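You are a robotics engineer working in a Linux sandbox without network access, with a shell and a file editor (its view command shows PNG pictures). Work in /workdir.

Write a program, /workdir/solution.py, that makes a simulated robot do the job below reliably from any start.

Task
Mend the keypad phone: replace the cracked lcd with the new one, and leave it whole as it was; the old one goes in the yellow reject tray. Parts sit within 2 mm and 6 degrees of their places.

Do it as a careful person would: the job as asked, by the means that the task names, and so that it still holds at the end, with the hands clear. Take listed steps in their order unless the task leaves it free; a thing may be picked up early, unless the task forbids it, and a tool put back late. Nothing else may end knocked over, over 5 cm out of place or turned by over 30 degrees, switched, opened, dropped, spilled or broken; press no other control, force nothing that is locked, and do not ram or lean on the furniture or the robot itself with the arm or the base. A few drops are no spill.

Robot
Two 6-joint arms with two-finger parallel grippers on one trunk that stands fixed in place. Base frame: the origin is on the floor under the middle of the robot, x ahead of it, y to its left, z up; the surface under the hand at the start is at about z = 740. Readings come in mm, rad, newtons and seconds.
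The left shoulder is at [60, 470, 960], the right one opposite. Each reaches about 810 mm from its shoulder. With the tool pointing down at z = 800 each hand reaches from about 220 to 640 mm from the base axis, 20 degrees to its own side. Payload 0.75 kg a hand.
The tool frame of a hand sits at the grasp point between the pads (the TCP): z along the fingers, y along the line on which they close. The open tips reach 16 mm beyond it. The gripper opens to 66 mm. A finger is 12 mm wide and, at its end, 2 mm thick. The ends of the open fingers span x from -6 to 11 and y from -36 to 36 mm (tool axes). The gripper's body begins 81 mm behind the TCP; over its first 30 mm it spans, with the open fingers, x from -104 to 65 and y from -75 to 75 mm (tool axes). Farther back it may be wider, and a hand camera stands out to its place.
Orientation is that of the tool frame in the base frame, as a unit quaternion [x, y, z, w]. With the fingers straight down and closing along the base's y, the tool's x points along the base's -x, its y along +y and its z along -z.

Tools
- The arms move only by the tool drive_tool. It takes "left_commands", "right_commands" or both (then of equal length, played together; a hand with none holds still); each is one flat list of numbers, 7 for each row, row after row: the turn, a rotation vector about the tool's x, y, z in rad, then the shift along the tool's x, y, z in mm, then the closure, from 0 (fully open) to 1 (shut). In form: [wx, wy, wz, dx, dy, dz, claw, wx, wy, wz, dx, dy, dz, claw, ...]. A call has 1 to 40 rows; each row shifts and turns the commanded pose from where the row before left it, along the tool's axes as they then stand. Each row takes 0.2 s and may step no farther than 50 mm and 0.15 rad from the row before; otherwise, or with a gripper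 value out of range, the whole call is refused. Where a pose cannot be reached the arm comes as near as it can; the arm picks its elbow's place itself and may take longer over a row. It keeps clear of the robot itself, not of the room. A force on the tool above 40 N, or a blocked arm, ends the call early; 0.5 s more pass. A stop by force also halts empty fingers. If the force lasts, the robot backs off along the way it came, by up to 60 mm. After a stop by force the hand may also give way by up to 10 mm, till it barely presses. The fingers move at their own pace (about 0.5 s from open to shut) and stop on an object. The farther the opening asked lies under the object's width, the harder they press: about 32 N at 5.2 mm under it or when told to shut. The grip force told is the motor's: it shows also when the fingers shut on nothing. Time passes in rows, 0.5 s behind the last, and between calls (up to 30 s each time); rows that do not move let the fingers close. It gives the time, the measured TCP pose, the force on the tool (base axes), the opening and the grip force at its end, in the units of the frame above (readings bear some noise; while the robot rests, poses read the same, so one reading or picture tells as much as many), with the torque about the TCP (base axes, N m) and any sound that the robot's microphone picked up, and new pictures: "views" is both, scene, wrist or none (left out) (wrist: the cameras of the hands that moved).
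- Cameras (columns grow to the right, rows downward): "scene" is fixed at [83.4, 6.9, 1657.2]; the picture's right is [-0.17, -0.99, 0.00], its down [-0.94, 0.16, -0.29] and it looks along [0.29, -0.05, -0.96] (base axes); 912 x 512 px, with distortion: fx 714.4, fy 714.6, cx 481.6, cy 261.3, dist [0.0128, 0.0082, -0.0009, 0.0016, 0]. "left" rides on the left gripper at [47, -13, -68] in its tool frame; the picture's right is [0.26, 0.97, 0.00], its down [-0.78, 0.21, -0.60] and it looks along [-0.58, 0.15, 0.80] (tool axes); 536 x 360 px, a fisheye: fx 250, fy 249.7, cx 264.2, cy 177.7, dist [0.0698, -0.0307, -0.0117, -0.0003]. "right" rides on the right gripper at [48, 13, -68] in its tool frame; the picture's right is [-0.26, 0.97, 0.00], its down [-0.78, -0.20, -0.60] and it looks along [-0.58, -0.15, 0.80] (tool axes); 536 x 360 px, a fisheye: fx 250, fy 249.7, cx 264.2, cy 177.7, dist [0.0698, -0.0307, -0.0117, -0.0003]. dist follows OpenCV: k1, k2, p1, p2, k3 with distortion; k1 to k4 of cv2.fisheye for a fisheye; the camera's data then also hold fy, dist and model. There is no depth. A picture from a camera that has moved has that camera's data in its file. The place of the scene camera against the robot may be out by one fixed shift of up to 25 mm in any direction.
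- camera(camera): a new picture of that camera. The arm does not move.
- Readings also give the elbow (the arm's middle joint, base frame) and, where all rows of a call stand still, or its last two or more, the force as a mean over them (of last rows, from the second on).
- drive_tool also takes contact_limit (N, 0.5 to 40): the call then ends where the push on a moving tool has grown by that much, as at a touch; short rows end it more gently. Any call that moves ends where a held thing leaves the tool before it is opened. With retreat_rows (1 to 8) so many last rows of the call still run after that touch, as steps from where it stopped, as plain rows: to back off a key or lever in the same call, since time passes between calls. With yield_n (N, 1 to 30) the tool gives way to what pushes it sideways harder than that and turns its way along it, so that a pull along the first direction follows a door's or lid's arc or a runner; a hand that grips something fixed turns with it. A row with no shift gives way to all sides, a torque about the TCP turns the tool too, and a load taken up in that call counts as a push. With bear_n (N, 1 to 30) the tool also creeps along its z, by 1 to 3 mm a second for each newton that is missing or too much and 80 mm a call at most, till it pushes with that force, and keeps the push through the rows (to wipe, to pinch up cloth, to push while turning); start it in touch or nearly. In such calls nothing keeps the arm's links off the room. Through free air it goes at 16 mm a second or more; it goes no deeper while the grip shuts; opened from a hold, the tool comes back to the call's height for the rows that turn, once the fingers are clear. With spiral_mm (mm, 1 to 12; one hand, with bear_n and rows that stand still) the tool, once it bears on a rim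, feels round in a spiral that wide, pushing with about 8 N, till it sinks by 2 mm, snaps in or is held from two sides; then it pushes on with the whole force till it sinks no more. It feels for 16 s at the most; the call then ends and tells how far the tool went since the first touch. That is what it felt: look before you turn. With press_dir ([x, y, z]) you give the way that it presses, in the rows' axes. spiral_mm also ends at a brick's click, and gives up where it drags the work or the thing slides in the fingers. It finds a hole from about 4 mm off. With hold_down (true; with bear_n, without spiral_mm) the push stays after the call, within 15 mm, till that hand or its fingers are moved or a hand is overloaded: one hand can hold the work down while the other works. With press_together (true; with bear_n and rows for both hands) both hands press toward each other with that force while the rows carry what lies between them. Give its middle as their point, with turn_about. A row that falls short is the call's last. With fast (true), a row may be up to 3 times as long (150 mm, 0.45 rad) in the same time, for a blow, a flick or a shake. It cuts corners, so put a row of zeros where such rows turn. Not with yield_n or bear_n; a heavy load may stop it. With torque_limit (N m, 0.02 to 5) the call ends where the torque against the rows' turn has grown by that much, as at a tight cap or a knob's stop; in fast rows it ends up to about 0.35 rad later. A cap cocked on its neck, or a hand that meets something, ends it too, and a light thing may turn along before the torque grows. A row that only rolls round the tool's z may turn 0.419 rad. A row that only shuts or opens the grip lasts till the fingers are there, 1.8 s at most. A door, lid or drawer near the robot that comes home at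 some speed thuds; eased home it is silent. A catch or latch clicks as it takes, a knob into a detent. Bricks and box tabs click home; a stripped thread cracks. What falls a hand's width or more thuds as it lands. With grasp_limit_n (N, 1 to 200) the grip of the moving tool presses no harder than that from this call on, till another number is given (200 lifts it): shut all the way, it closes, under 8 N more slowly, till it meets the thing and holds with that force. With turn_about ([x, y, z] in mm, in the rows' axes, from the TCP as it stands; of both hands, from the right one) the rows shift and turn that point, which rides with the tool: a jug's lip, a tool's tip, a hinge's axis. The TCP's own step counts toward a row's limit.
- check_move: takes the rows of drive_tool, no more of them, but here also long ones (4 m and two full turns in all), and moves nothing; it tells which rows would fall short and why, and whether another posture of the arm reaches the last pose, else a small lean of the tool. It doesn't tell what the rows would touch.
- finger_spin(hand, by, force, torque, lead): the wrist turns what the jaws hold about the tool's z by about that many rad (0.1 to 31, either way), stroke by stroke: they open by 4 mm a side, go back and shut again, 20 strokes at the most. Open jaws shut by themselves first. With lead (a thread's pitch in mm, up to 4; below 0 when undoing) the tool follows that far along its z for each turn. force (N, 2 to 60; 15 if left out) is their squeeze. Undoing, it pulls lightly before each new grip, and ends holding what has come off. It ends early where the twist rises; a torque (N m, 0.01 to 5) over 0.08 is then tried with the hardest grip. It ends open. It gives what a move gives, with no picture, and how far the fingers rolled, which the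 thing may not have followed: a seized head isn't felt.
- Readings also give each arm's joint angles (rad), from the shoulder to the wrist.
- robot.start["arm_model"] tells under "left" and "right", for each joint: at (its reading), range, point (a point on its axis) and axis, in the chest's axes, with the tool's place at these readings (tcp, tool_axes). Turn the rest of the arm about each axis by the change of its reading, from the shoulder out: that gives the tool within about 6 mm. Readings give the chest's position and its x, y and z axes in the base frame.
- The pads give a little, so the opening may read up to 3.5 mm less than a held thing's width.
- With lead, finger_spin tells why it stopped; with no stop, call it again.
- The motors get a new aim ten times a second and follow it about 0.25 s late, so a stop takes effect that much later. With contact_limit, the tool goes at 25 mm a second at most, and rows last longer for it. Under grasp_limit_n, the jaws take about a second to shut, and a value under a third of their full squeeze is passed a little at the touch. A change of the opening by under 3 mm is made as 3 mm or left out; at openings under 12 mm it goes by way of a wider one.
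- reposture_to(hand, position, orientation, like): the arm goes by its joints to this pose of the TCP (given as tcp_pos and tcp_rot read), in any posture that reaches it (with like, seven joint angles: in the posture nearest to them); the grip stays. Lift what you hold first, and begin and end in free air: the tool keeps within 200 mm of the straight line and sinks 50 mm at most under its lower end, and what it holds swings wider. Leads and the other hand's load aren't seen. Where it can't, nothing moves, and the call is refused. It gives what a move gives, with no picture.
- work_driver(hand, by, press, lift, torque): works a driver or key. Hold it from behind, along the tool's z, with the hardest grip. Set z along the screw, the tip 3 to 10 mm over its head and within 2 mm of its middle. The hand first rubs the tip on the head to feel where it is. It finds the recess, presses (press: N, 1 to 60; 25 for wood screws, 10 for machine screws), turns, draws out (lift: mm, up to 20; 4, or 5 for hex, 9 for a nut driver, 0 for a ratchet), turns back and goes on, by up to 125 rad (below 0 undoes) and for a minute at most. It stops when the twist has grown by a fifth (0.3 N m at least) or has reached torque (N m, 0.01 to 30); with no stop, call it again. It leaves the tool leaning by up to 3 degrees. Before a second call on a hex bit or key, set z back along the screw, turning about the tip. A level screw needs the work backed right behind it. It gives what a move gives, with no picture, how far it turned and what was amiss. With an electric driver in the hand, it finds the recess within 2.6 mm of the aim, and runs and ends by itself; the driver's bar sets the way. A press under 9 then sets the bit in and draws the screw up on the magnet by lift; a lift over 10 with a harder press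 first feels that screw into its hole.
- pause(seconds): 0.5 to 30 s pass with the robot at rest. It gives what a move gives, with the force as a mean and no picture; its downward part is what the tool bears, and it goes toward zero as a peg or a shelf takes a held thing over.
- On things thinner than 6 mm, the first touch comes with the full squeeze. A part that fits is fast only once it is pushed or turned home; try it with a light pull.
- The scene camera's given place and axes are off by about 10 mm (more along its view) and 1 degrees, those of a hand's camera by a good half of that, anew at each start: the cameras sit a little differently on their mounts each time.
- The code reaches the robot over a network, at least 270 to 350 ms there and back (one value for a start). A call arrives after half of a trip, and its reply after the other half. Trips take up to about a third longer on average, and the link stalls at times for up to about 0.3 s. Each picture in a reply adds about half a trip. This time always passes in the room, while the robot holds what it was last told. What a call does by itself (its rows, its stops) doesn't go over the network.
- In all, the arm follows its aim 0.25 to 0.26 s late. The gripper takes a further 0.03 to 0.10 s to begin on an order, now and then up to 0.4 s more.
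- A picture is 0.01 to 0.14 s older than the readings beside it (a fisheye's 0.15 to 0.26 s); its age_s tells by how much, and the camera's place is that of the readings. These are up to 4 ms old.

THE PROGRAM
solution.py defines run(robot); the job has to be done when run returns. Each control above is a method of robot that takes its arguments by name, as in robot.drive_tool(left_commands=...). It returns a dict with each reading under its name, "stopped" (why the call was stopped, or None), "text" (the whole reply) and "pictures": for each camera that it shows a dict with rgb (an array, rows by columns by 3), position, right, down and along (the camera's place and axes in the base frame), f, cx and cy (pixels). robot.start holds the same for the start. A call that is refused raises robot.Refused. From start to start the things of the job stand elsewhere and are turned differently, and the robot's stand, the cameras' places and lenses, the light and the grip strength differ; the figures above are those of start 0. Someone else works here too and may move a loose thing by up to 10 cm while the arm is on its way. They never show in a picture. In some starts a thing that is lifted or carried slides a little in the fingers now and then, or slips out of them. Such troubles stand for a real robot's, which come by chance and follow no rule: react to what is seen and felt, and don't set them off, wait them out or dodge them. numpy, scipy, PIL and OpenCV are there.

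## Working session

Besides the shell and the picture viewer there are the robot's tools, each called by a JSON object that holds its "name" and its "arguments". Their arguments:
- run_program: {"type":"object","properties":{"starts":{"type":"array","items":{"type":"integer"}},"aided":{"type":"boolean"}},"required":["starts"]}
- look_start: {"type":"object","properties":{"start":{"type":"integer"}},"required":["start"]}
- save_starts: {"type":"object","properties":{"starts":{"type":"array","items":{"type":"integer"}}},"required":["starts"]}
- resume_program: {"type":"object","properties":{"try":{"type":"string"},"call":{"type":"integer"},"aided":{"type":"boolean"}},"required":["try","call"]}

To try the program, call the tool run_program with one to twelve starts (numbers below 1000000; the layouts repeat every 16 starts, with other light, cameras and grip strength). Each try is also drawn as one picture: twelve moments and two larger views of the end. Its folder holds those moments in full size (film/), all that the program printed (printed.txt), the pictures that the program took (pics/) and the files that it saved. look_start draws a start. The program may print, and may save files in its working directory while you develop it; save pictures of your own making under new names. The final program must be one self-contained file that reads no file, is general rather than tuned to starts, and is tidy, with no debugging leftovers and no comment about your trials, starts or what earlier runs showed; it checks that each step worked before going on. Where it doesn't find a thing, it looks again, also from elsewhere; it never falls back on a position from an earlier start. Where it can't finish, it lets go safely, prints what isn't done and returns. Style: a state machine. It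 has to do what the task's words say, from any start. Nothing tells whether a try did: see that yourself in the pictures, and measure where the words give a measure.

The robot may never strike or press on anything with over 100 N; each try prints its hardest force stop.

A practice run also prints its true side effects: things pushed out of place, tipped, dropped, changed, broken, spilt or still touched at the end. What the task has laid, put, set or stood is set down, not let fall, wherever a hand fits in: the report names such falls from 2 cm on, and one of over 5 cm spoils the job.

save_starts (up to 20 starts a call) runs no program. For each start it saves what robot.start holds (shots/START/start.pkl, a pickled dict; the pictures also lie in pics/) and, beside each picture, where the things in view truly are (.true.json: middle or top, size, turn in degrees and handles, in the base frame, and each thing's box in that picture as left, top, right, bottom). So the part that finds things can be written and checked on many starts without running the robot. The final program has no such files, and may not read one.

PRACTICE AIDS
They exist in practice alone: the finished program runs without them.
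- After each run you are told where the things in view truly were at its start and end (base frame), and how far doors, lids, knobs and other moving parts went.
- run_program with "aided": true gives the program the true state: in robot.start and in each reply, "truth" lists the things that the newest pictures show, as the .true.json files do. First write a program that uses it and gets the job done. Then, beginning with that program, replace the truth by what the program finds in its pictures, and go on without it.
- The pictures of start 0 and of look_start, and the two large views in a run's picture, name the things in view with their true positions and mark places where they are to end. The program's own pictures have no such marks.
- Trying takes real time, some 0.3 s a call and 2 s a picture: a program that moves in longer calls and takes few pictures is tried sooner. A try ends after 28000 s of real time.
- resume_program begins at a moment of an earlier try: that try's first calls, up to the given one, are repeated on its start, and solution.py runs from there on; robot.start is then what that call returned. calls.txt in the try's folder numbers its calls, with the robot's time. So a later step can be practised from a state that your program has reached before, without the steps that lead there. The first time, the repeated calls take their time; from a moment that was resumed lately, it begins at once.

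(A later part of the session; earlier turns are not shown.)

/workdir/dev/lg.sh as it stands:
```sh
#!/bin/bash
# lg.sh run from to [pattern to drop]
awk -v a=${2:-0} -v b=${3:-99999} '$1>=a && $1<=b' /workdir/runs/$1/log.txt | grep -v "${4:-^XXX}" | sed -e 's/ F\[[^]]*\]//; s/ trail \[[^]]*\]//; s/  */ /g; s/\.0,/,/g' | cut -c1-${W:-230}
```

```bash
cd /workdir; grep -n "=====" runs/031_start13/log.txt; dev/lg.sh 031_start13 178 400 'fly|lift|land'
```

```text
1:   0  ===== prepare t 0.0 wall 0 cpu 1
4:  10  ===== find t 15.9 wall 10 cpu 2
22:  27  ===== fascia_off t 68.0 wall 47 cpu 10
43:  60  ===== mat_off t 120.2 wall 72 cpu 12
64:  95  ===== note_seat t 176.8 wall 95 cpu 14
81: 122  ===== reject_lcd t 225.7 wall 112 cpu 15
107: 157  ===== fit_lcd t 291.9 wall 144 cpu 18
149: 208  ===== fit_mat t 374.8 wall 184 cpu 20
178: 244  ===== fit_fascia t 440.6 wall 212 cpu 22
235: 312  ===== withdraw t 540.4 wall 262 cpu 24
 178 land l [382.7 -37.8 798.1] op 34.7 miss [-3.4 0.6 -0.1][-0.1 0.2 -0.5]
 179 HOLD new LCD 0.79/124 [1.5 0.1 1.7] yaw -0.0 rp [0.4 0.0] seat [-0.3 3.3 13.7] yaw 0.5 rp [0.2 0.1] TRUE [379, -50, 784.0] y-89.0 t1 [781, 786.0]
 180 land l [381.3 -37.2 793.6] op 34.7 miss [-2.0 -0.0 2.5][0.0 0.1 0.0]
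 184 sink True l [378.7 -36.6 787.3] op 34.7 miss [0.6 -0.6 -0.2][-0.1 -0.1 0.2] load 1.3
 185 . [-0.5 -0.3 2.8] yaw -0.2 rp [0.0 0.1] load -0.1 F [-2.4 4.0 1.1] op 34.7
 186 . [0.2 -0.2 1.8] yaw -0.2 rp [0.0 0.1] load 0.3 F [-0.3 0.2 1.5] op 34.7
 187 . [0.2 -0.1 1.3] yaw -0.2 rp [0.0 0.1] load 2.1 F [-2.2 3.0 3.3] op 34.7
 188 . [0.8 0.5 0.7] yaw 0.1 rp [0.2 -0.2] load 4.0 F [3.2 -5.0 5.2] op 34.7
 189 . [0.9 0.5 0.6] yaw 0.1 rp [0.3 -0.4] load 6.8 F [4.9 -8.6 8.0] op 34.7
 190 . [0.7 0.5 0.7] yaw 0.3 rp [0.3 -0.3] load 4.9 F [-1.4 0.6 6.1] op 34.7
 191 . [0.5 0.3 0.6] yaw 0.3 rp [0.3 -0.3] load 6.8 F [5.6 -10.0 8.0] op 34.7
 192 . [0.5 0.3 0.7] yaw -0.3 rp [-0.1 -0.7] load 5.2 F [3.8 -6.0 6.4] op 34.7
 193 . [0.4 0.3 0.6] yaw -0.4 rp [-0.1 -0.7] load 6.5 F [4.6 -6.1 7.7] op 34.7
 194 . [0.4 0.3 0.6] yaw 0.0 rp [0.3 -0.6] load 8.5 F [6.4 -9.0 9.7] op 34.7
 195 . [0.4 0.0 0.6] yaw 0.1 rp [0.3 -0.6] load 6.1 F [0.0 -0.6 7.3] op 34.7
 196 . [-0.5 -0.4 0.8] yaw 0.0 rp [0.1 -0.3] load 4.3 F [-3.7 4.2 5.5] op 34.7
 197 . [-0.2 -0.1 0.7] yaw -0.0 rp [-0.0 -0.3] load 7.0 F [-5.5 7.2 8.2] op 34.7
 198 . [-0.1 -0.0 0.7] yaw -0.0 rp [-0.0 -0.3] load 7.2 F [-4.6 7.3 8.4] op 34.7
 199 . [0.1 0.0 0.6] yaw -0.0 rp [-0.1 -0.2] load 9.5 F [-5.8 8.5 10.7] op 34.7
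 200 . [0.1 0.1 0.5] yaw -0.2 rp [0.2 -0.1] load 9.7 F [-0.9 1.8 10.9] op 34.7
 201 . [0.1 0.2 0.6] yaw -0.2 rp [0.2 -0.1] load 10.5 F [-0.8 2.4 11.7] op 34.7
 202 . [0.4 0.4 0.5] yaw 0.1 rp [0.2 -0.2] load 10.8 F [0.4 -0.6 12.0] op 34.7
 203 !! ['heard: snap']
 203 . [0.3 0.5 -0.6] yaw 0.1 rp [0.2 -0.2] load 13.9 F [2.7 -4.5 15.1] op 34.7
 204 HOLD new LCD 0.91/142 [1.3 0.1 1.9] yaw -0.0 rp [0.3 -0.3] seat [0.2 0.5 -0.2] yaw 0.1 rp [0.1 -0.5] TRUE [376, -50, 770.0] y-90.0 t0 [767, 772.0]
 207 lift l [377.4 -37.5 799.4] op 46.8 by [-2.3 0.1 15.8][0.5 0.4 -0.6]
 208 SIGHT new LCD 0.96/149 off 0.5 [379.2 -37.7 769.0] yaw -89.7 rp [-0.1 2.9] tips [-1.8 -2.0 14.5] seat [-0.0 0.0 -0.3] yaw 0.2 rp [0.3 -0.2] TRUE [376, -50, 770.0] y-90.0 t0 [767, 772.0]
 208 ===== fit_mat t 374.8 wall 184 cpu 20
 209 fly l [227.2 428.2 1032.3] op 46.8 goal [230.0 430.0 1030.0] floor 844 strain [324.0 12.9]
 210 fly r [295.7 -4.5 842.5] op 46.8 goal [296.1 -0.7 850.3] floor 834 strain [530.9 27.0]
 212 land r [296.4 -2.3 828.9] op 65.9 miss [-0.3 1.6 1.4][0.2 0.0 0.2]
 213 SIGHT key mat 0.80/156 0.79/154 off 1.4 [295.5 -4.7 743.3] yaw -89.9 rp [0.1 1.4] tips [0.0 0.9 69.0] TRUE [294, -1, 744.0] y-90.0 t0 [740, 747.0]
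 213 PICK key mat right tilt 0 strain [520.1 27.0]
 215 land r [295.4 -1.1 771.9] op 47.9 miss [0.1 -0.3 0.4][0.2 -0.0 -0.0]
 216 SIGHT key mat 1.00/196 off 1.2 [296.3 -4.6 744.2] yaw -89.6 rp [-0.5 1.2] tips [-0.2 -1.1 11.3] TRUE [294, -1, 744.0] y-90.0 t0 [740, 747.0]
 217 land r [293.7 -4.0 763.6] op 47.9 miss [2.7 2.7 2.8][0.8 -0.3 -0.3]
 218 land r [297.4 1.1 766.8] op 47.9 miss [-1.0 -2.4 -0.4][-0.6 0.1 -0.1]
 219 land r [296.3 -1.5 768.2] op 47.9 miss [0.1 0.2 -1.8][-0.0 -0.1 -0.0]
 222 sink True r [295.4 -3.2 757.8] op 47.9 miss [1.0 1.9 -0.4][0.5 -0.4 0.1] load 0.5
 223 SIGHT key mat 0.98/193 off 0.9 [296.2 -4.4 744.9] yaw -89.7 rp [-0.5 0.7] tips [2.1 -0.9 -3.2] TRUE [294, -1, 744.0] y-90.0 t0 [740, 747.0]
 224 open 0.0 r [295.9 -2.7 757.5] op 33.8 33.0
 225 lift r [295.2 -3.5 770.5] op 33.8 by [-0.7 -0.8 13.0][-0.4 0.4 0.2]
 226 HOLD key mat 0.97/190 [-2.0 0.2 3.6] yaw -0.0 rp [0.1 0.0] TRUE [293, -2, 758.0] y-90.0 t1 [754, 762.0]
 227 fly r [375.7 -99.4 819.9] op 33.8 goal [377.6 -98.0 786.0] floor 824 strain [491.9 41.1]
 228 land r [377.8 -97.4 799.3] op 33.8 miss [-0.2 -0.6 0.7][-0.0 -0.3 0.3]
 229 HOLD key mat 0.94/184 [-1.9 0.2 3.6] yaw -0.0 rp [0.1 0.1] seat [-0.9 -0.1 13.2] yaw -0.4 rp [-0.3 0.1] TRUE [376, -96, 785.0] y-90.0 t1 [781, 789.0]
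 230 land r [378.8 -97.3 799.5] op 33.8 miss [-1.2 -0.7 -1.6][-0.2 0.2 0.1]
 234 sink True r [377.1 -99.3 788.4] op 33.8 miss [0.5 1.3 0.5][0.1 -0.1 0.1] load -1.3
 235 . [1.4 -0.7 1.7] yaw -0.0 rp [-0.2 -0.2] load -0.4 F [-2.6 -3.2 2.4] op 33.8
 236 . [1.3 -0.6 1.6] yaw -0.1 rp [-0.0 -0.2] load 2.0 F [-4.9 -6.0 4.8] op 33.8
 237 . [0.2 -0.3 0.2] yaw -0.0 rp [-0.0 -0.2] load 1.0 F [-6.6 -7.5 3.8] op 33.8
 238 . [-0.4 0.5 -0.0] yaw -0.0 rp [-0.1 -0.1] load 3.8 F [-2.2 -3.4 6.6] op 33.8
 239 . [-0.3 0.8 -0.1] yaw -0.0 rp [0.0 0.1] load 9.3 F [-0.1 -0.5 12.1] op 33.8
 240 HOLD key mat 0.93/183 [-2.0 0.2 3.5] yaw 0.1 rp [-0.0 0.3] seat [-0.4 0.8 -0.2] yaw 0.0 rp [-0.1 0.3] TRUE [376, -96, 772.0] y-90.0 t0 [768, 775.0]
 243 lift r [377.5 -98.0 804.2] op 45.7 by [-0.5 -0.4 18.2][0.0 -0.2 -0.0]
 244 SIGHT key mat 0.98/192 off 0.6 [377.8 -99.0 773.3] yaw -89.5 rp [-0.7 1.2] tips [1.8 -0.7 15.1] seat [-0.4 0.2 -0.2] yaw -0.0 rp [0.1 0.2] TRUE [376, -96, 772.0] y-90.0 t0 [768, 775.0]
 244 ===== fit_fascia t 440.6 wall 212 cpu 22
 245 fly r [279.0 -111.2 840.9] op 45.7 goal [280.2 -111.6 851.9] floor 834 strain [431.5 32.0]
 247 land r [280.2 -110.0 832.6] op 65.9 miss [-0.0 -1.6 -0.7][-0.2 0.2 -0.5]
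 248 SIGHT fascia 0.99/266 0.99/266 off 0.7 [279.5 -115.0 745.6] yaw -89.8 rp [0.2 -0.7] tips [-0.4 0.9 70.8] TRUE [278, -110, 743.0] y-90.0 t0 [740, 747.0]
 248 PICK fascia right tilt 0 strain [422.5 31.4]
 250 land r [280.9 -112.6 773.9] op 59.8 miss [-1.4 1.4 0.7][0.0 0.0 0.1]
 251 SIGHT fascia 0.97/262 off 0.6 [280.1 -114.9 745.7] yaw -89.8 rp [-0.1 -0.7] tips [1.9 0.7 11.9] TRUE [278, -110, 743.0] y-90.0 t0 [740, 747.0]
 252 land r [278.6 -113.1 765.1] op 59.8 miss [1.5 2.0 0.8][0.3 0.0 0.4]
 259 sink True r [280.7 -110.8 756.5] op 59.8 miss [-0.6 -0.3 0.4][-0.2 0.0 -0.1] load -0.7
 260 SIGHT fascia 0.94/245 off 0.4 [280.4 -114.9 745.9] yaw -89.8 rp [-0.3 -0.6] tips [-0.3 0.2 -5.6] TRUE [278, -110, 743.0] y-90.0 t0 [740, 747.0]
 261 open 0.0 r [280.6 -111.1 756.0] op 48.8 32.9
 262 lift r [280.6 -110.9 774.2] op 48.8 by [0.0 0.2 18.2][-0.1 0.1 0.5]
 263 HOLD fascia 0.96/252 [0.0 0.0 5.7] yaw -0.1 rp [0.2 -0.1] TRUE [279, -110, 762.0] y-90.0 t0 [759, 765.0]
 264 fly r [375.6 -70.0 818.1] op 48.8 goal [377.5 -69.9 783.3] floor 822 strain [515.8 38.7]
 265 land r [377.5 -67.5 797.3] op 48.8 miss [-0.0 -2.4 -0.0][-0.1 -0.2 -0.1]
 266 HOLD fascia 0.96/252 [-0.1 0.0 5.6] yaw -0.1 rp [0.0 -0.1] seat [-2.3 -0.1 13.7] yaw 0.1 rp [-0.4 0.1] TRUE [376, -68, 784.0] y-90.0 t0 [781, 788.0]
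 267 land r [377.0 -69.4 795.8] op 48.8 miss [0.4 -0.6 -0.5][-0.2 -0.1 -0.2]
 271 sink True r [376.3 -70.4 786.5] op 48.8 miss [1.1 0.4 -0.2][-0.1 -0.0 -0.2] load 0.5
 272 . [0.5 -0.0 2.8] yaw 0.2 rp [0.0 0.2] load -1.1 F [-1.1 -1.6 0.8] op 48.8
 273 . [0.3 -0.1 2.3] yaw -0.0 rp [0.0 0.2] load 3.3 F [-4.9 -6.0 5.2] op 48.8
 274 . [0.2 -0.0 2.3] yaw -0.1 rp [-0.0 0.1] load 3.4 F [-4.6 -5.1 5.3] op 48.8
 275 . [0.1 0.1 2.2] yaw -0.1 rp [-0.0 0.1] load 5.0 F [-5.7 -5.9 6.9] op 48.8
 276 . [0.1 0.1 1.0] yaw -0.1 rp [-0.1 0.0] load 5.6 F [-4.7 -5.9 7.5] op 48.8
 277 . [0.0 0.3 1.0] yaw -0.1 rp [-0.1 0.0] load 5.2 F [-4.1 -5.7 7.1] op 48.8
 278 . [-0.1 0.5 1.0] yaw -0.1 rp [-0.0 0.1] load 5.7 F [-2.6 -4.7 7.6] op 48.8
 279 . [-0.3 0.4 1.0] yaw -0.0 rp [-0.1 0.2] load 5.3 F [-4.3 -5.3 7.2] op 48.8
 280 . [-0.3 0.5 1.0] yaw -0.0 rp [-0.1 0.2] load 7.7 F [-2.2 -1.8 9.6] op 48.8
 281 . [-0.4 0.6 0.9] yaw -0.0 rp [-0.0 0.1] load 6.4 F [0.3 0.0 8.3] op 48.8
 282 . [-0.6 0.6 1.1] yaw -0.0 rp [0.2 -0.1] load 7.8 F [-0.6 -0.7 9.7] op 48.8
 283 . [-0.6 0.6 1.0] yaw -0.1 rp [0.3 -0.1] load 8.8 F [1.6 1.9 10.7] op 48.8
 284 . [-0.6 0.5 1.0] yaw -0.2 rp [0.4 0.1] load 9.1 F [3.6 4.2 11.0] op 48.8
 285 . [-0.5 0.4 1.0] yaw -0.1 rp [0.4 0.1] load 8.4 F [4.3 5.9 10.3] op 48.8
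 286 . [0.0 0.3 0.9] yaw -0.0 rp [0.6 0.3] load 6.9 F [6.1 7.8 8.8] op 48.8
 287 . [0.2 -0.1 0.9] yaw 0.1 rp [0.5 0.2] load 5.6 F [1.3 0.7 7.5] op 48.8
 288 . [0.3 -0.1 0.9] yaw 0.2 rp [0.5 0.1] load 5.9 F [0.6 0.4 7.8] op 48.8
 289 . [0.3 -0.1 0.9] yaw 0.2 rp [0.1 0.4] load 7.0 F [-1.4 -0.9 8.9] op 48.8
 290 . [0.3 0.0 0.9] yaw 0.2 rp [0.1 0.4] load 9.3 F [-2.8 -4.4 11.2] op 48.8
 291 . [0.2 -0.0 0.8] yaw 0.2 rp [0.0 0.3] load 9.8 F [-3.0 -6.0 11.7] op 48.8
 292 . [0.0 0.2 0.7] yaw -0.0 rp [0.1 0.1] load 12.3 F [-4.7 -7.0 14.2] op 48.8
 293 . [-0.4 0.4 0.6] yaw -0.2 rp [0.0 0.0] load 13.2 F [-5.4 -8.1 15.1] op 48.8
 294 . [-0.6 0.4 0.8] yaw -0.2 rp [0.1 0.1] load 13.1 F [-2.3 -3.1 15.0] op 48.8
 295 . [-0.6 0.5 0.8] yaw -0.2 rp [0.1 0.1] load 14.3 F [-2.9 -3.5 16.2] op 48.8
 296 . [-0.6 0.6 0.7] yaw -0.2 rp [0.1 0.3] load 16.4 F [1.1 1.3 18.3] op 48.8
 297 . [-0.6 0.6 0.7] yaw -0.1 rp [0.1 0.3] load 14.6 F [0.6 -1.8 16.5] op 48.8
 298 . [-0.5 0.5 0.8] yaw -0.0 rp [-0.0 0.3] load 13.8 F [2.7 4.4 15.7] op 48.8
 299 . [-0.4 0.4 0.8] yaw 0.1 rp [0.1 0.1] load 14.0 F [2.0 0.3 15.9] op 48.8
 300 . [-0.4 0.3 0.8] yaw 0.1 rp [0.1 0.3] load 13.6 F [5.4 5.2 15.5] op 48.8
 301 . [-0.2 0.1 0.6] yaw 0.1 rp [0.4 0.3] load 13.3 F [5.1 6.0 15.2] op 48.8
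 302 . [-0.1 0.0 0.6] yaw 0.1 rp [0.4 0.3] load 14.8 F [1.5 2.6 16.7] op 48.8
 303 . [0.1 -0.1 0.8] yaw 0.1 rp [0.4 0.3] load 15.1 F [2.9 1.8 17.0] op 48.8
 304 . [0.1 -0.1 0.8] yaw -0.1 rp [0.3 0.3] load 15.7 F [0.4 -1.1 17.6] op 48.8
 305 . [0.1 -0.1 0.9] yaw -0.0 rp [0.0 0.0] load 15.8 F [-2.9 -4.5 17.7] op 48.8
 306 . [0.0 -0.0 0.9] yaw -0.0 rp [0.0 0.0] load 16.8 F [-3.7 -5.7 18.7] op 48.8
 307 . [-0.2 0.1 0.8] yaw -0.0 rp [0.0 0.0] load 17.9 F [-5.1 -6.5 19.8] op 48.8
 308 HOLD fascia 0.98/256 [0.0 0.1 5.9] yaw -0.0 rp [-0.4 -0.2] seat [-0.2 0.2 1.1] yaw 0.0 rp [-0.3 -0.1] TRUE [376, -70, 771.0] y-90.0 t0 [768, 775.0]
 311 lift r [378.0 -69.4 801.2] op 60.8 by [-0.3 -0.6 17.0][0.1 -0.2 0.0]
 312 SIGHT fascia 0.96/252 off 0.3 [377.6 -73.3 774.1] yaw -89.8 rp [-0.3 -0.6] tips [-0.2 0.7 11.4] seat [-0.3 0.1 1.2] yaw -0.1 rp [-0.5 -0.1] TRUE [376, -70, 772.0] y-90.0 t0 [768, 775.0]
 312 ===== withdraw t 540.4 wall 262 cpu 24
 313 fly r [228.1 -429.2 1025.1] op 60.8 goal [230.0 -430.0 1030.0] floor 844 strain [317.7 -13.9]
 313 end wall 264
```

View /workdir/runs/031_start13/film.png

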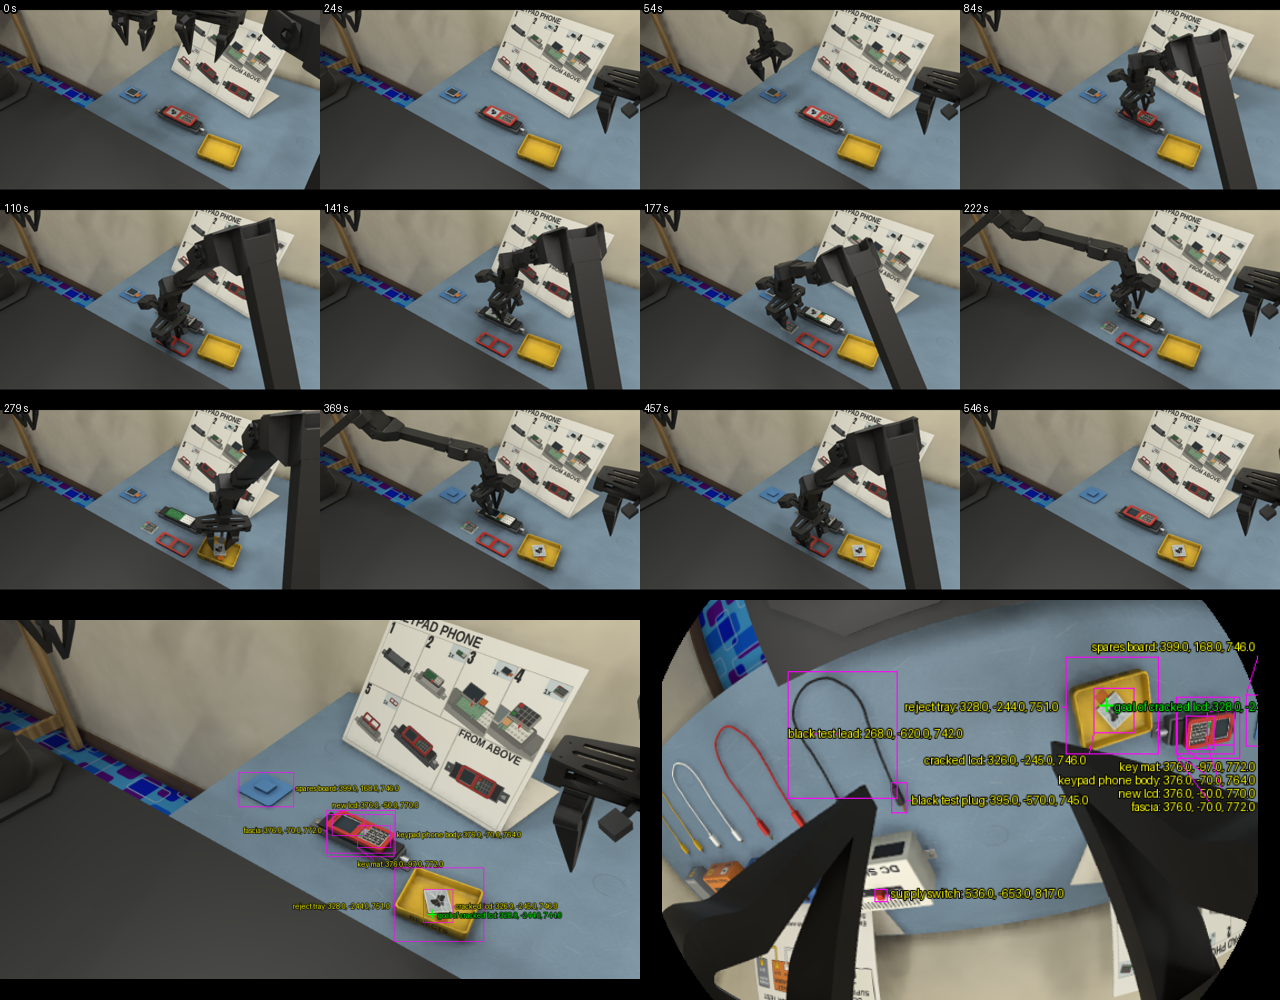

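```bash
cd /workdir; for s in 0 3 12; do echo "--- $s"; grep -B3 -A3 "heard: snap" runs/031_start$s/log.txt | sed -e 's/  */ /g' | cut -c1-210; grep -c "  \. \[" runs/031_start$s/log.txt; done; grep -h "!!" runs/031_start*/log.txt | grep -v "snap\|pop" | cut -c1-200
```

```text
--- 0
 232 . [0.3 0.2 0.2] yaw 0.1 rp [-0.0 -0.1] load 6.8 F [-4.5 6.1 7.8] op 34.8
 233 . [0.7 0.7 0.1] yaw -0.3 rp [0.2 -0.1] load 8.0 F [-2.1 0.4 9.0] op 34.8
 234 . [0.8 0.7 0.1] yaw -0.3 rp [0.2 -0.1] load 9.2 F [0.7 -2.0 10.2] op 34.8
 235 !! ['heard: snap']
 235 . [0.4 0.2 -0.9] yaw -0.3 rp [0.2 -0.1] load 9.1 F [2.4 -3.0 10.1] op 34.8
 236 HOLD new LCD 0.91/142 [-0.2 0.1 2.9] yaw 0.0 rp [0.5 0.1] seat [0.3 0.2 -0.8] yaw -0.2 rp [-0.1 -0.3] TRUE [376.0, 50.0, 770.0] y-90.0 t0 [767.0, 772.0]
 239 lift l [375.3 49.0 808.1] F[0.3 -1.3 -3.6] op 46.8 by [0.3 -0.6 19.6][0.2 0.2 -0.0]
--
 332 . [0.5 0.3 -0.1] yaw -0.1 rp [0.3 -0.4] load 20.1 F [3.1 -4.2 21.3] op 48.9
 333 . [0.5 0.3 -0.1] yaw -0.1 rp [0.3 -0.4] load 20.8 F [2.5 -4.1 22.0] op 48.9
 334 . [0.4 0.2 -0.1] yaw 0.1 rp [0.3 -0.4] load 20.5 F [4.3 -5.4 21.7] op 48.9
 335 !! ['heard: snap']
 335 . [0.3 -0.4 -1.1] yaw 0.1 rp [0.3 -0.4] load 17.1 F [-1.8 1.9 18.3] op 48.9
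 336 HOLD fascia 0.97/258 [0.4 0.1 5.1] yaw -0.1 rp [-0.3 0.1] seat [0.3 -0.4 -0.7] yaw -0.0 rp [0.0 0.1] TRUE [376.0, 30.0, 770.0] y-90.0 t0 [767.0, 774.0]
 339 lift l [373.6 25.2 805.9] F[2.2 -2.9 -3.5] op 60.9 by [-0.3 0.4 19.9][-0.1 -0.1 0.1]
56
--- 3
 193 . [0.3 0.5 0.3] yaw -0.4 rp [0.4 0.1] load 17.3 F [-7.6 3.6 19.7] op 34.7
 194 . [0.4 0.5 0.3] yaw -0.4 rp [0.4 0.1] load 16.8 F [-6.4 1.1 19.2] op 34.7
 195 . [0.4 0.5 0.2] yaw -0.2 rp [0.3 -0.0] load 18.8 F [-5.7 1.3 21.2] op 34.7
 196 !! ['heard: snap']
 196 . [0.5 0.5 0.1] yaw -0.1 rp [0.4 -0.1] load 18.3 F [-5.0 -2.8 20.7] op 34.7
 197 HOLD new LCD 0.95/148 [0.5 0.1 3.4] yaw 0.0 rp [-2.9 -1.0] seat [0.4 0.3 0.2] yaw -0.3 rp [0.8 -0.3] TRUE [377.0, 150.0, 770.0] y-90.0 t1 [768.0, 773.0]
 200 lift l [376.5 146.7 805.1] F[0.3 0.2 -3.9] op 46.8 by [-1.1 1.4 18.0][0.5 0.2 0.2]
--
 296 . [0.4 0.1 0.2] yaw 0.0 rp [0.2 -0.2] load 19.0 F [-0.8 2.1 21.2] op 48.8
 297 . [0.4 0.1 0.2] yaw 0.0 rp [0.2 -0.2] load 20.8 F [0.9 -2.3 23.0] op 48.8
 298 . [0.4 0.1 0.1] yaw 0.0 rp [0.2 -0.2] load 20.8 F [1.4 -1.7 23.0] op 48.8
 299 !! ['heard: snap']
 299 . [-0.1 0.1 -1.0] yaw 0.0 rp [0.2 -0.2] load 19.8 F [0.5 -1.3 22.0] op 48.8
 300 HOLD fascia 0.93/252 [0.6 0.0 5.6] yaw -0.1 rp [0.1 -0.2] seat [-0.1 0.1 -0.7] yaw 0.0 rp [0.0 0.0] TRUE [376.0, 130.0, 770.0] y-90.0 t0 [767.0, 774.0]
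 303 lift l [371.6 119.0 803.9] F[2.2 -1.9 -4.8] op 60.8 by [-0.8 0.3 19.6][-0.0 -0.3 0.0]
73
--- 12
 361 . [-0.4 -0.2 0.8] yaw -0.2 rp [-0.0 -0.0] load 6.9 F [-6.2 7.7 8.7] op 34.6
 362 . [-0.1 0.2 0.9] yaw -0.2 rp [0.1 0.1] load 9.4 F [-6.9 9.4 11.2] op 34.6
 363 . [0.5 0.5 0.9] yaw -0.2 rp [-0.0 -0.0] load 10.8 F [-6.6 7.1 12.6] op 34.6
 364 !! ['heard: snap']
 364 . [0.1 0.1 -0.2] yaw -0.1 rp [0.0 0.1] load 12.0 F [2.8 -0.4 13.8] op 34.6
 365 HOLD new LCD 0.80/125 [0.9 0.0 1.4] yaw 0.2 rp [-0.0 -0.5] seat [0.2 0.2 -0.2] yaw -0.1 rp [0.1 -0.3] TRUE [426.0, -50.0, 770.0] y-90.0 t0 [767.0, 772.0]
 368 lift l [421.8 -44.0 799.3] F[2.9 -2.5 -4.0] op 46.7 by [-1.0 0.5 13.1][0.5 0.4 -0.5]
--
 478 . [0.0 0.1 0.1] yaw 0.0 rp [0.3 0.3] load 19.4 F [-6.4 -6.2 21.1] op 48.6
 479 . [-0.1 0.3 0.0] yaw 0.0 rp [-0.1 -0.1] load 20.5 F [-6.4 -6.9 22.2] op 48.6
 480 . [-0.2 0.3 0.0] yaw 0.0 rp [-0.1 -0.1] load 20.5 F [-3.1 -2.3 22.2] op 48.6
 481 !! ['heard: snap']
 481 . [-0.3 0.3 -1.0] yaw 0.0 rp [-0.1 -0.1] load 22.3 F [0.0 0.0 24.0] op 48.6
 482 HOLD fascia 0.96/261 [-1.7 0.0 2.3] yaw 0.0 rp [0.2 -0.3] seat [-0.2 0.2 -0.2] yaw 0.1 rp [0.1 0.0] TRUE [426.0, -70.0, 770.0] y-90.0 t0 [767.0, 774.0]
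 485 lift r [425.3 -65.7 801.1] F[0.4 0.1 -5.0] op 60.8 by [-1.0 -0.7 16.6][-0.1 0.1 -0.0]
157
```

```bash
cd /workdir; grep -n "=====" runs/031_start12/log.txt; dev/lg.sh 031_start12 205 345 'fly|lift|land' | awk '!/^[0-9]+ \. / || NR%3==0'
```

```text
1:   0  ===== prepare t 0.0 wall 0 cpu 1
4:  10  ===== find t 15.6 wall 9 cpu 2
30:  35  ===== fascia_off t 81.8 wall 58 cpu 14
51:  66  ===== mat_off t 130.7 wall 80 cpu 16
84: 122  ===== note_seat t 217.0 wall 114 cpu 18
102: 145  ===== reject_lcd t 260.8 wall 132 cpu 20
131: 188  ===== fit_lcd t 330.3 wall 169 cpu 24
234: 304  ===== recover t 489.9 wall 251 cpu 26
236: 305  ===== fit_lcd t 492.3 wall 251 cpu 26
295: 369  ===== fit_mat t 581.8 wall 295 cpu 28
335: 420  ===== fit_fascia t 663.9 wall 329 cpu 29
392: 486  ===== withdraw t 758.6 wall 371 cpu 32
 207 sink True l [498.1 173.5 771.3] op 47.7 miss [1.8 -1.9 0.3][-0.2 -0.4 0.1] load -0.1
 208 SIGHT new LCD 0.88/137 off 0.3 [500.3 169.5 756.1] yaw -95.2 rp [2.2 0.4] tips [-1.7 -1.9 -1.0] TRUE [500, 164, 754.0] y-95.0 t0 [752, 757.0]
 209 open 0.0 l [498.3 172.8 771.7] op 34.9 33.1
 210 lift l [495.3 173.6 786.8] op 34.9 by [-3.0 0.8 15.1][0.3 0.9 -0.1]
 211 HOLD new LCD 0.84/131 [1.7 0.2 2.2] yaw 0.3 rp [-4.0 -0.1] TRUE [495, 165, 772.0] y-95.0 t6 [767, 776.0]
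 212 fly l [419.4 -40.3 817.8] op 34.9 goal [422.0 -43.4 785.1] floor 824 strain [562.7 -38.5]
 213 land l [421.6 -41.6 798.1] op 34.9 miss [0.4 -1.8 1.0][-0.4 -0.2 -0.1]
 214 HOLD new LCD 0.80/125 [1.6 0.2 2.3] yaw 0.1 rp [-4.3 -0.1] seat [-2.5 -0.4 10.2] yaw -0.0 rp [-0.7 0.7] TRUE [426, -47, 779.0] y-90.0 t1 [776, 783.0]
 215 land l [423.0 -43.3 795.8] op 34.9 miss [-1.0 -0.2 1.3][-0.1 -0.2 0.0]
 221 sink True l [421.5 -43.3 787.8] op 34.9 miss [0.5 -0.2 0.3][-0.2 -0.2 -0.0] load -0.3
 222 . [0.7 0.0 2.6] yaw 0.1 rp [-0.0 -0.1] load 1.0 F [1.4 -1.5 3.6] op 34.9
 223 . [0.7 0.1 2.4] yaw 0.1 rp [-0.0 -0.1] load 1.5 F [1.2 -1.1 4.1] op 34.9
 224 . [0.4 0.8 1.7] yaw 0.1 rp [0.1 -0.1] load 2.5 F [3.6 -4.1 5.1] op 34.9
 225 . [0.4 0.7 1.7] yaw 0.0 rp [0.2 -0.4] load 5.2 F [6.1 -6.6 7.8] op 34.9
 226 . [0.4 0.8 1.9] yaw 0.2 rp [0.4 -0.6] load 2.2 F [8.0 -10.3 4.8] op 34.9
 227 . [0.2 0.7 1.9] yaw 0.0 rp [0.4 -0.6] load 0.1 F [4.0 -4.0 2.7] op 34.9
 228 . [-0.4 0.2 2.1] yaw -0.0 rp [0.3 -0.2] load -2.8 F [-0.1 -1.0 -0.2] op 34.9
 229 . [-0.4 0.3 2.1] yaw -0.0 rp [0.3 -0.2] load -1.5 F [-1.1 1.6 1.1] op 34.9
 230 . [-0.3 0.3 1.8] yaw -0.1 rp [0.2 0.1] load 0.0 F [-2.5 3.6 2.6] op 34.9
 231 . [-0.3 0.3 1.8] yaw -0.2 rp [0.0 0.3] load -0.3 F [-2.0 4.1 2.3] op 34.9
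 232 . [-0.3 0.4 1.7] yaw -0.2 rp [0.0 0.3] load 0.8 F [-2.6 5.0 3.4] op 34.9
 233 . [-0.2 0.4 1.7] yaw -0.2 rp [0.0 0.3] load 1.6 F [-1.7 2.5 4.2] op 34.9
 234 . [-0.1 0.8 1.4] yaw 0.1 rp [0.2 -0.1] load 7.5 F [4.3 -4.2 10.1] op 34.9
 235 . [0.0 0.7 1.4] yaw 0.1 rp [0.2 -0.1] load 6.6 F [3.9 -3.4 9.2] op 34.9
 236 . [-0.1 0.6 1.4] yaw 0.1 rp [-0.0 -0.1] load 5.6 F [1.6 -0.2 8.2] op 34.9
 237 . [0.0 0.6 1.4] yaw 0.1 rp [-0.0 -0.1] load 4.9 F [4.8 -4.2 7.5] op 34.9
 238 . [-0.1 0.6 1.4] yaw 0.1 rp [0.1 -0.1] load 5.4 F [7.6 -8.8 8.0] op 34.9
 239 . [-0.0 0.6 1.4] yaw 0.2 rp [0.1 -0.2] load 3.5 F [7.5 -9.4 6.1] op 34.9
 240 . [-0.0 0.6 1.4] yaw 0.2 rp [0.1 -0.2] load 4.3 F [8.9 -8.1 6.9] op 34.9
 241 . [-0.1 0.5 1.4] yaw 0.2 rp [0.1 -0.2] load 1.2 F [5.5 -3.8 3.8] op 34.9
 242 . [-0.1 0.5 1.4] yaw 0.3 rp [0.1 -0.2] load 2.9 F [8.1 -6.6 5.5] op 34.9
 243 . [-0.0 0.6 1.4] yaw 0.3 rp [0.2 -0.3] load 3.6 F [8.4 -6.9 6.2] op 34.9
 244 . [-0.0 0.6 1.4] yaw 0.3 rp [0.2 -0.3] load 4.0 F [6.7 -6.3 6.6] op 34.9
 245 . [-0.0 0.6 1.4] yaw 0.3 rp [0.2 -0.3] load 5.3 F [8.3 -6.6 7.9] op 34.9
 246 . [-0.2 0.3 1.5] yaw -0.1 rp [0.1 -0.1] load 0.7 F [0.9 1.1 3.3] op 34.9
 247 . [-0.2 0.4 1.5] yaw 0.0 rp [0.3 -0.2] load 1.6 F [3.1 -1.9 4.2] op 34.9
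 248 . [-0.1 0.4 1.5] yaw -0.1 rp [0.2 -0.2] load 2.7 F [1.0 2.7 5.3] op 34.9
 249 . [-0.1 0.5 1.3] yaw -0.2 rp [-0.0 0.0] load 4.5 F [-1.1 4.4 7.1] op 34.9
 250 . [-0.1 0.5 1.3] yaw -0.2 rp [-0.0 0.0] load 5.1 F [1.2 1.5 7.7] op 34.9
 251 . [0.1 0.7 1.2] yaw -0.1 rp [0.1 0.0] load 7.7 F [7.7 -5.4 10.3] op 34.9
 252 . [0.1 0.6 1.3] yaw -0.1 rp [0.2 -0.2] load 8.0 F [9.2 -6.4 10.6] op 34.9
 253 . [-0.0 0.6 1.3] yaw 0.3 rp [0.2 -0.3] load 4.7 F [10.4 -8.6 7.3] op 34.9
 254 . [-0.1 0.4 1.3] yaw 0.3 rp [0.1 -0.2] load 4.7 F [5.7 -3.5 7.3] op 34.9
 255 . [-0.1 0.4 1.3] yaw 0.3 rp [0.1 -0.2] load 4.2 F [9.3 -7.0 6.8] op 34.9
 256 . [-0.1 0.4 1.3] yaw 0.0 rp [-0.2 0.1] load 2.4 F [0.8 2.6 5.0] op 34.9
 257 . [-0.1 0.5 1.3] yaw 0.0 rp [-0.2 0.1] load 3.8 F [2.8 1.1 6.4] op 34.9
 258 HOLD new LCD 0.88/137 [1.6 0.2 2.4] yaw -0.1 rp [-4.1 -0.4] seat [-0.0 0.4 1.3] yaw -0.2 rp [0.1 -0.2] TRUE [427, -50, 771.0] y-90.0 t0 [768, 773.0]
 259 lift l [420.6 -43.8 794.6] op 34.9 by [-1.8 -0.3 8.3][0.2 -0.0 -0.2]
 260 HOLD new LCD 0.80/125 [1.7 0.1 2.7] yaw -0.3 rp [-1.9 -0.5] seat [0.5 -1.0 10.4] yaw -0.8 rp [2.3 -0.3] TRUE [425, -50, 779.0] y-90.0 t2 [776, 783.0]
 261 land l [420.2 -43.4 795.5] op 34.9 miss [2.4 -0.1 1.3][-0.1 0.1 0.2]
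 263 sink True l [420.7 -42.2 787.0] op 34.9 miss [1.9 -1.3 0.8][-0.5 -0.2 0.3] load 0.7
 264 . [-0.3 -0.4 3.2] yaw -0.1 rp [-0.1 0.1] load 0.8 F [-5.9 6.4 2.2] op 34.9
 265 . [-0.2 -0.3 2.0] yaw -0.1 rp [-0.1 0.1] load 1.0 F [-7.3 9.1 2.4] op 34.9
 266 . [0.1 -0.1 2.0] yaw -0.1 rp [-0.1 0.1] load 0.9 F [-8.4 8.6 2.3] op 34.9
 267 . [0.3 0.1 1.8] yaw 0.1 rp [-0.1 0.1] load 1.9 F [-8.8 11.0 3.3] op 34.9
 268 . [0.6 0.3 1.8] yaw 0.1 rp [-0.1 0.1] load 3.3 F [-2.7 4.1 4.7] op 34.9
 269 . [0.6 0.3 1.6] yaw 0.1 rp [-0.1 0.1] load 3.8 F [-3.4 4.2 5.2] op 34.9
 270 . [0.8 0.6 1.3] yaw -0.0 rp [-0.1 0.0] load 3.8 F [0.9 -0.3 5.2] op 34.9
 271 . [0.7 0.8 1.2] yaw 0.3 rp [0.1 -0.4] load 6.7 F [5.2 -5.8 8.1] op 34.9
 272 . [0.6 0.7 1.4] yaw 0.3 rp [0.1 -0.5] load 5.3 F [4.9 -6.3 6.7] op 34.9
 273 . [0.5 0.7 1.5] yaw 0.1 rp [0.2 -0.6] load 4.0 F [2.1 -5.9 5.4] op 34.9
 274 . [0.4 0.6 1.5] yaw 0.1 rp [0.2 -0.6] load 4.8 F [7.0 -10.1 6.2] op 34.9
 275 . [0.3 0.6 1.4] yaw 0.1 rp [0.2 -0.7] load 2.9 F [3.3 -5.8 4.3] op 34.9
 276 . [0.2 0.6 1.5] yaw 0.1 rp [0.2 -0.5] load 2.6 F [8.7 -11.9 4.0] op 34.9
 277 . [-0.5 0.1 1.8] yaw -0.2 rp [0.5 -0.2] load 1.0 F [3.4 -4.8 2.4] op 34.9
 278 . [-0.5 0.1 1.9] yaw -0.4 rp [0.4 -0.3] load 0.9 F [-1.0 1.3 2.3] op 34.9
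 279 . [-0.5 -0.7 2.1] yaw 0.1 rp [0.2 0.1] load 2.3 F [-3.9 3.9 3.7] op 34.9
 280 . [-0.4 -0.6 1.8] yaw 0.1 rp [0.1 0.3] load 4.0 F [-6.5 7.0 5.4] op 34.9
 281 . [-0.2 -0.5 1.6] yaw 0.1 rp [0.0 0.4] load 5.9 F [-6.8 9.2 7.3] op 34.9
 282 . [0.0 -0.5 1.5] yaw -0.3 rp [-0.3 0.2] load 5.5 F [-7.9 9.6 6.9] op 34.9
 283 . [0.2 0.2 1.7] yaw 0.0 rp [-0.2 0.1] load 5.6 F [-5.4 5.9 7.0] op 34.9
 284 . [0.3 0.2 1.6] yaw 0.0 rp [-0.2 0.1] load 6.5 F [-5.6 6.1 7.9] op 34.9
 285 . [0.5 0.4 1.6] yaw 0.0 rp [-0.2 0.1] load 8.1 F [-2.7 3.9 9.5] op 34.9
 286 . [0.9 0.9 0.9] yaw 0.1 rp [0.1 -0.0] load 10.4 F [3.2 -3.7 11.8] op 34.9
 287 . [0.9 0.9 0.9] yaw 0.2 rp [0.1 -0.3] load 10.1 F [3.3 -4.8 11.5] op 34.9
 288 . [0.8 0.9 1.0] yaw 0.1 rp [0.1 -0.5] load 7.8 F [5.9 -7.8 9.2] op 34.9
 289 . [0.7 0.8 1.1] yaw 0.1 rp [0.2 -0.6] load 8.3 F [7.2 -8.4 9.7] op 34.9
 290 . [0.5 0.5 1.4] yaw 0.2 rp [0.2 -0.9] load 6.2 F [8.4 -11.5 7.6] op 34.9
 291 . [0.0 0.3 1.5] yaw -0.1 rp [0.4 -0.8] load 5.6 F [2.3 -3.4 7.0] op 34.9
 292 . [-0.1 0.2 1.5] yaw -0.0 rp [0.4 -0.6] load 4.7 F [0.4 -1.0 6.1] op 34.9
 293 . [-0.2 0.1 1.5] yaw -0.1 rp [0.3 -0.2] load 5.0 F [-2.4 2.9 6.4] op 34.9
 294 . [-0.1 0.2 1.5] yaw -0.3 rp [0.3 -0.2] load 6.3 F [-1.6 2.2 7.7] op 34.9
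 295 . [-0.2 0.1 1.4] yaw -0.1 rp [0.1 -0.2] load 7.2 F [-2.6 3.6 8.6] op 34.9
 296 . [-0.0 0.3 1.1] yaw -0.2 rp [0.0 -0.1] load 9.1 F [-4.9 5.7 10.5] op 34.9
 297 . [0.1 0.4 1.0] yaw 0.1 rp [0.1 -0.0] load 12.2 F [-5.4 7.4 13.6] op 34.9
 298 . [0.3 0.6 0.9] yaw 0.1 rp [0.1 -0.0] load 12.3 F [2.5 -1.0 13.7] op 34.9
 299 . [0.4 0.8 0.8] yaw 0.0 rp [0.3 -0.0] load 14.3 F [3.9 -3.3 15.7] op 34.9
 300 HOLD new LCD 0.87/135 [1.6 0.0 2.7] yaw -0.4 rp [-1.6 -0.7] seat [0.3 0.7 0.9] yaw -0.0 rp [0.6 -0.2] TRUE [427, -50, 771.0] y-90.0 t1 [768, 773.0]
 303 lift l [425.2 -42.4 801.8] op 46.7 by [-0.9 -0.1 13.9][0.1 0.4 0.2]
 304 SIGHT new LCD 0.91/142 off 0.9 [423.9 -47.6 772.8] yaw -91.0 rp [2.0 -0.4] tips [-3.2 3.2 13.4] seat [0.4 0.4 1.6] yaw -0.6 rp [0.1 -0.2] TRUE [426, -50, 771.0] y-91.0 t0 [768, 773.0]
 304 MISHAP the new LCD does not lie in its seat 
 304 ===== recover t 489.9 wall 251 cpu 26
 305 lift l [425.3 -42.6 821.1] op 46.7 by [-0.4 -0.2 18.6][0.3 0.5 0.2]
 305 ===== fit_lcd t 492.3 wall 251 cpu 26
 306 fly l [425.9 -21.4 858.8] op 46.7 goal [424.4 -21.6 876.5] floor 834 strain [570.8 -41.6]
 308 land l [426.3 -22.3 851.4] op 65.9 miss [-1.9 0.7 5.1][-0.5 -0.4 -0.3]
 309 SIGHT new LCD 0.90/140 0.90/141 0.18/24x off 2.0 [425.9 -48.9 772.0] yaw -90.9 rp [1.8 -0.1] tips [-24.6 1.7 62.9] seat [1.6 2.3 0.7] yaw -0.5 rp [-0.1 0.1] TRUE [426, -50, 771.0] y-91.0 t0 [768, 773.0]
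 309 PICK new LCD left tilt -20 strain [575.2 -39.8]
 311 land l [425.9 -46.7 809.8] op 47.7 miss [-0.5 -0.0 -6.9][0.5 0.5 -0.1]
 312 SIGHT new LCD 0.90/140 off 1.8 [424.1 -48.1 772.1] yaw -90.9 rp [1.8 -0.5] tips [1.0 3.0 21.0] seat [0.8 0.5 0.9] yaw -0.6 rp [-0.0 -0.3] TRUE [426, -50, 771.0] y-91.0 t0 [768, 773.0]
 313 land l [424.8 -44.7 797.2] op 47.7 miss [-1.2 -1.1 -0.4][-0.0 0.3 -0.2]
 316 sink True l [422.9 -44.0 785.9] op 47.7 miss [0.7 -1.8 1.9][-0.4 -0.1 -0.2] load -0.6
 317 SIGHT new LCD 0.87/136 off 0.8 [423.5 -47.2 772.3] yaw -90.8 rp [2.1 -0.6] tips [-1.0 -0.3 -2.6] seat [0.0 -0.1 1.1] yaw -0.4 rp [0.3 -0.4] TRUE [426, -50, 771.0] y-91.0 t0 [768, 773.0]
 318 lift l [419.9 -43.4 791.9] op 47.7 by [-3.0 0.7 6.0][0.3 0.8 -0.3]
 319 land l [421.6 -44.6 794.5] op 47.7 miss [1.4 -0.4 2.5][-0.4 -0.6 0.1]
 321 sink True l [422.0 -44.7 787.6] op 47.7 miss [1.0 -0.3 0.4][-0.2 -0.3 0.1] load -0.6
 322 SIGHT new LCD 0.87/136 off 0.3 [423.7 -47.6 772.3] yaw -90.8 rp [2.1 -0.4] tips [-0.8 -1.3 -1.1] seat [0.3 0.1 1.1] yaw -0.4 rp [0.3 -0.2] TRUE [426, -50, 771.0] y-91.0 t0 [768, 773.0]
 323 open 0.0 l [422.9 -43.7 788.0] op 34.6 32.5
 324 lift l [422.6 -44.9 802.6] op 34.6 by [-0.3 -1.2 14.6][-0.3 -0.1 -0.3]
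 325 HOLD new LCD 0.76/119 [0.8 0.0 1.4] yaw 0.2 rp [0.1 -0.2] seat [0.8 0.1 17.0] yaw -0.6 rp [0.1 -0.6] TRUE [426, -51, 787.0] y-90.0 t0 [784, 789.0]
 326 fly l [419.9 -40.9 806.3] op 34.6 goal [423.2 -44.3 786.0] floor 825 strain [572.3 -39.7]
 327 land l [424.5 -45.4 801.9] op 34.6 miss [-1.3 1.1 -1.9][0.5 0.3 0.3]
 328 HOLD new LCD 0.79/123 [0.8 0.0 1.4] yaw 0.2 rp [-0.0 -0.1] seat [1.1 1.8 15.5] yaw -0.3 rp [0.2 -0.4] TRUE [427, -51, 785.0] y-90.0 t0 [782, 788.0]
 329 land l [423.2 -42.9 796.4] op 34.6 miss [-0.0 -1.5 1.6][0.0 -0.1 -0.5]
 331 sink True l [422.6 -42.3 789.3] op 34.6 miss [0.6 -2.1 -0.3][-0.2 -0.1 0.0] load 0.5
 332 . [-0.2 -0.6 3.1] yaw -0.2 rp [-0.0 0.2] load -0.3 F [-6.7 8.5 1.5] op 34.6
 333 . [-0.2 -0.6 2.7] yaw -0.2 rp [-0.0 0.2] load 0.0 F [-8.1 8.6 1.8] op 34.6
 334 . [0.5 -0.0 1.4] yaw -0.2 rp [-0.1 0.2] load 1.0 F [-7.4 9.4 2.8] op 34.6
 335 . [0.6 0.2 1.4] yaw 0.1 rp [-0.2 0.2] load 1.2 F [0.1 -0.2 3.0] op 34.6
 336 . [0.8 0.3 0.8] yaw 0.2 rp [0.0 -0.3] load 5.5 F [5.5 -5.7 7.3] op 34.6
 337 . [0.6 0.1 0.8] yaw 0.2 rp [0.1 -0.3] load 4.4 F [5.8 -7.4 6.2] op 34.6
 338 . [0.2 -0.1 1.1] yaw -0.0 rp [0.1 -0.2] load 1.4 F [-1.0 2.1 3.2] op 34.6
 339 . [-0.0 -0.2 1.1] yaw -0.0 rp [0.1 -0.2] load 0.7 F [1.5 -1.1 2.5] op 34.6
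 340 . [-0.1 -0.2 1.1] yaw -0.1 rp [0.0 -0.1] load 1.5 F [-5.5 5.9 3.3] op 34.6
 341 . [-0.1 -0.2 1.1] yaw -0.1 rp [0.0 -0.1] load 1.8 F [-4.2 5.7 3.6] op 34.6
 342 . [0.1 0.1 1.1] yaw -0.2 rp [0.1 -0.0] load 2.4 F [-7.5 9.0 4.2] op 34.6
 343 . [0.3 0.3 1.0] yaw -0.1 rp [-0.1 0.1] load 4.3 F [-8.0 10.3 6.1] op 34.6
 344 . [0.4 0.3 1.0] yaw -0.1 rp [-0.1 0.1] load 4.2 F [-0.3 -0.2 6.0] op 34.6
 345 . [0.6 0.6 0.7] yaw 0.1 rp [-0.1 -0.1] load 8.3 F [2.9 -4.5 10.1] op 34.6
```

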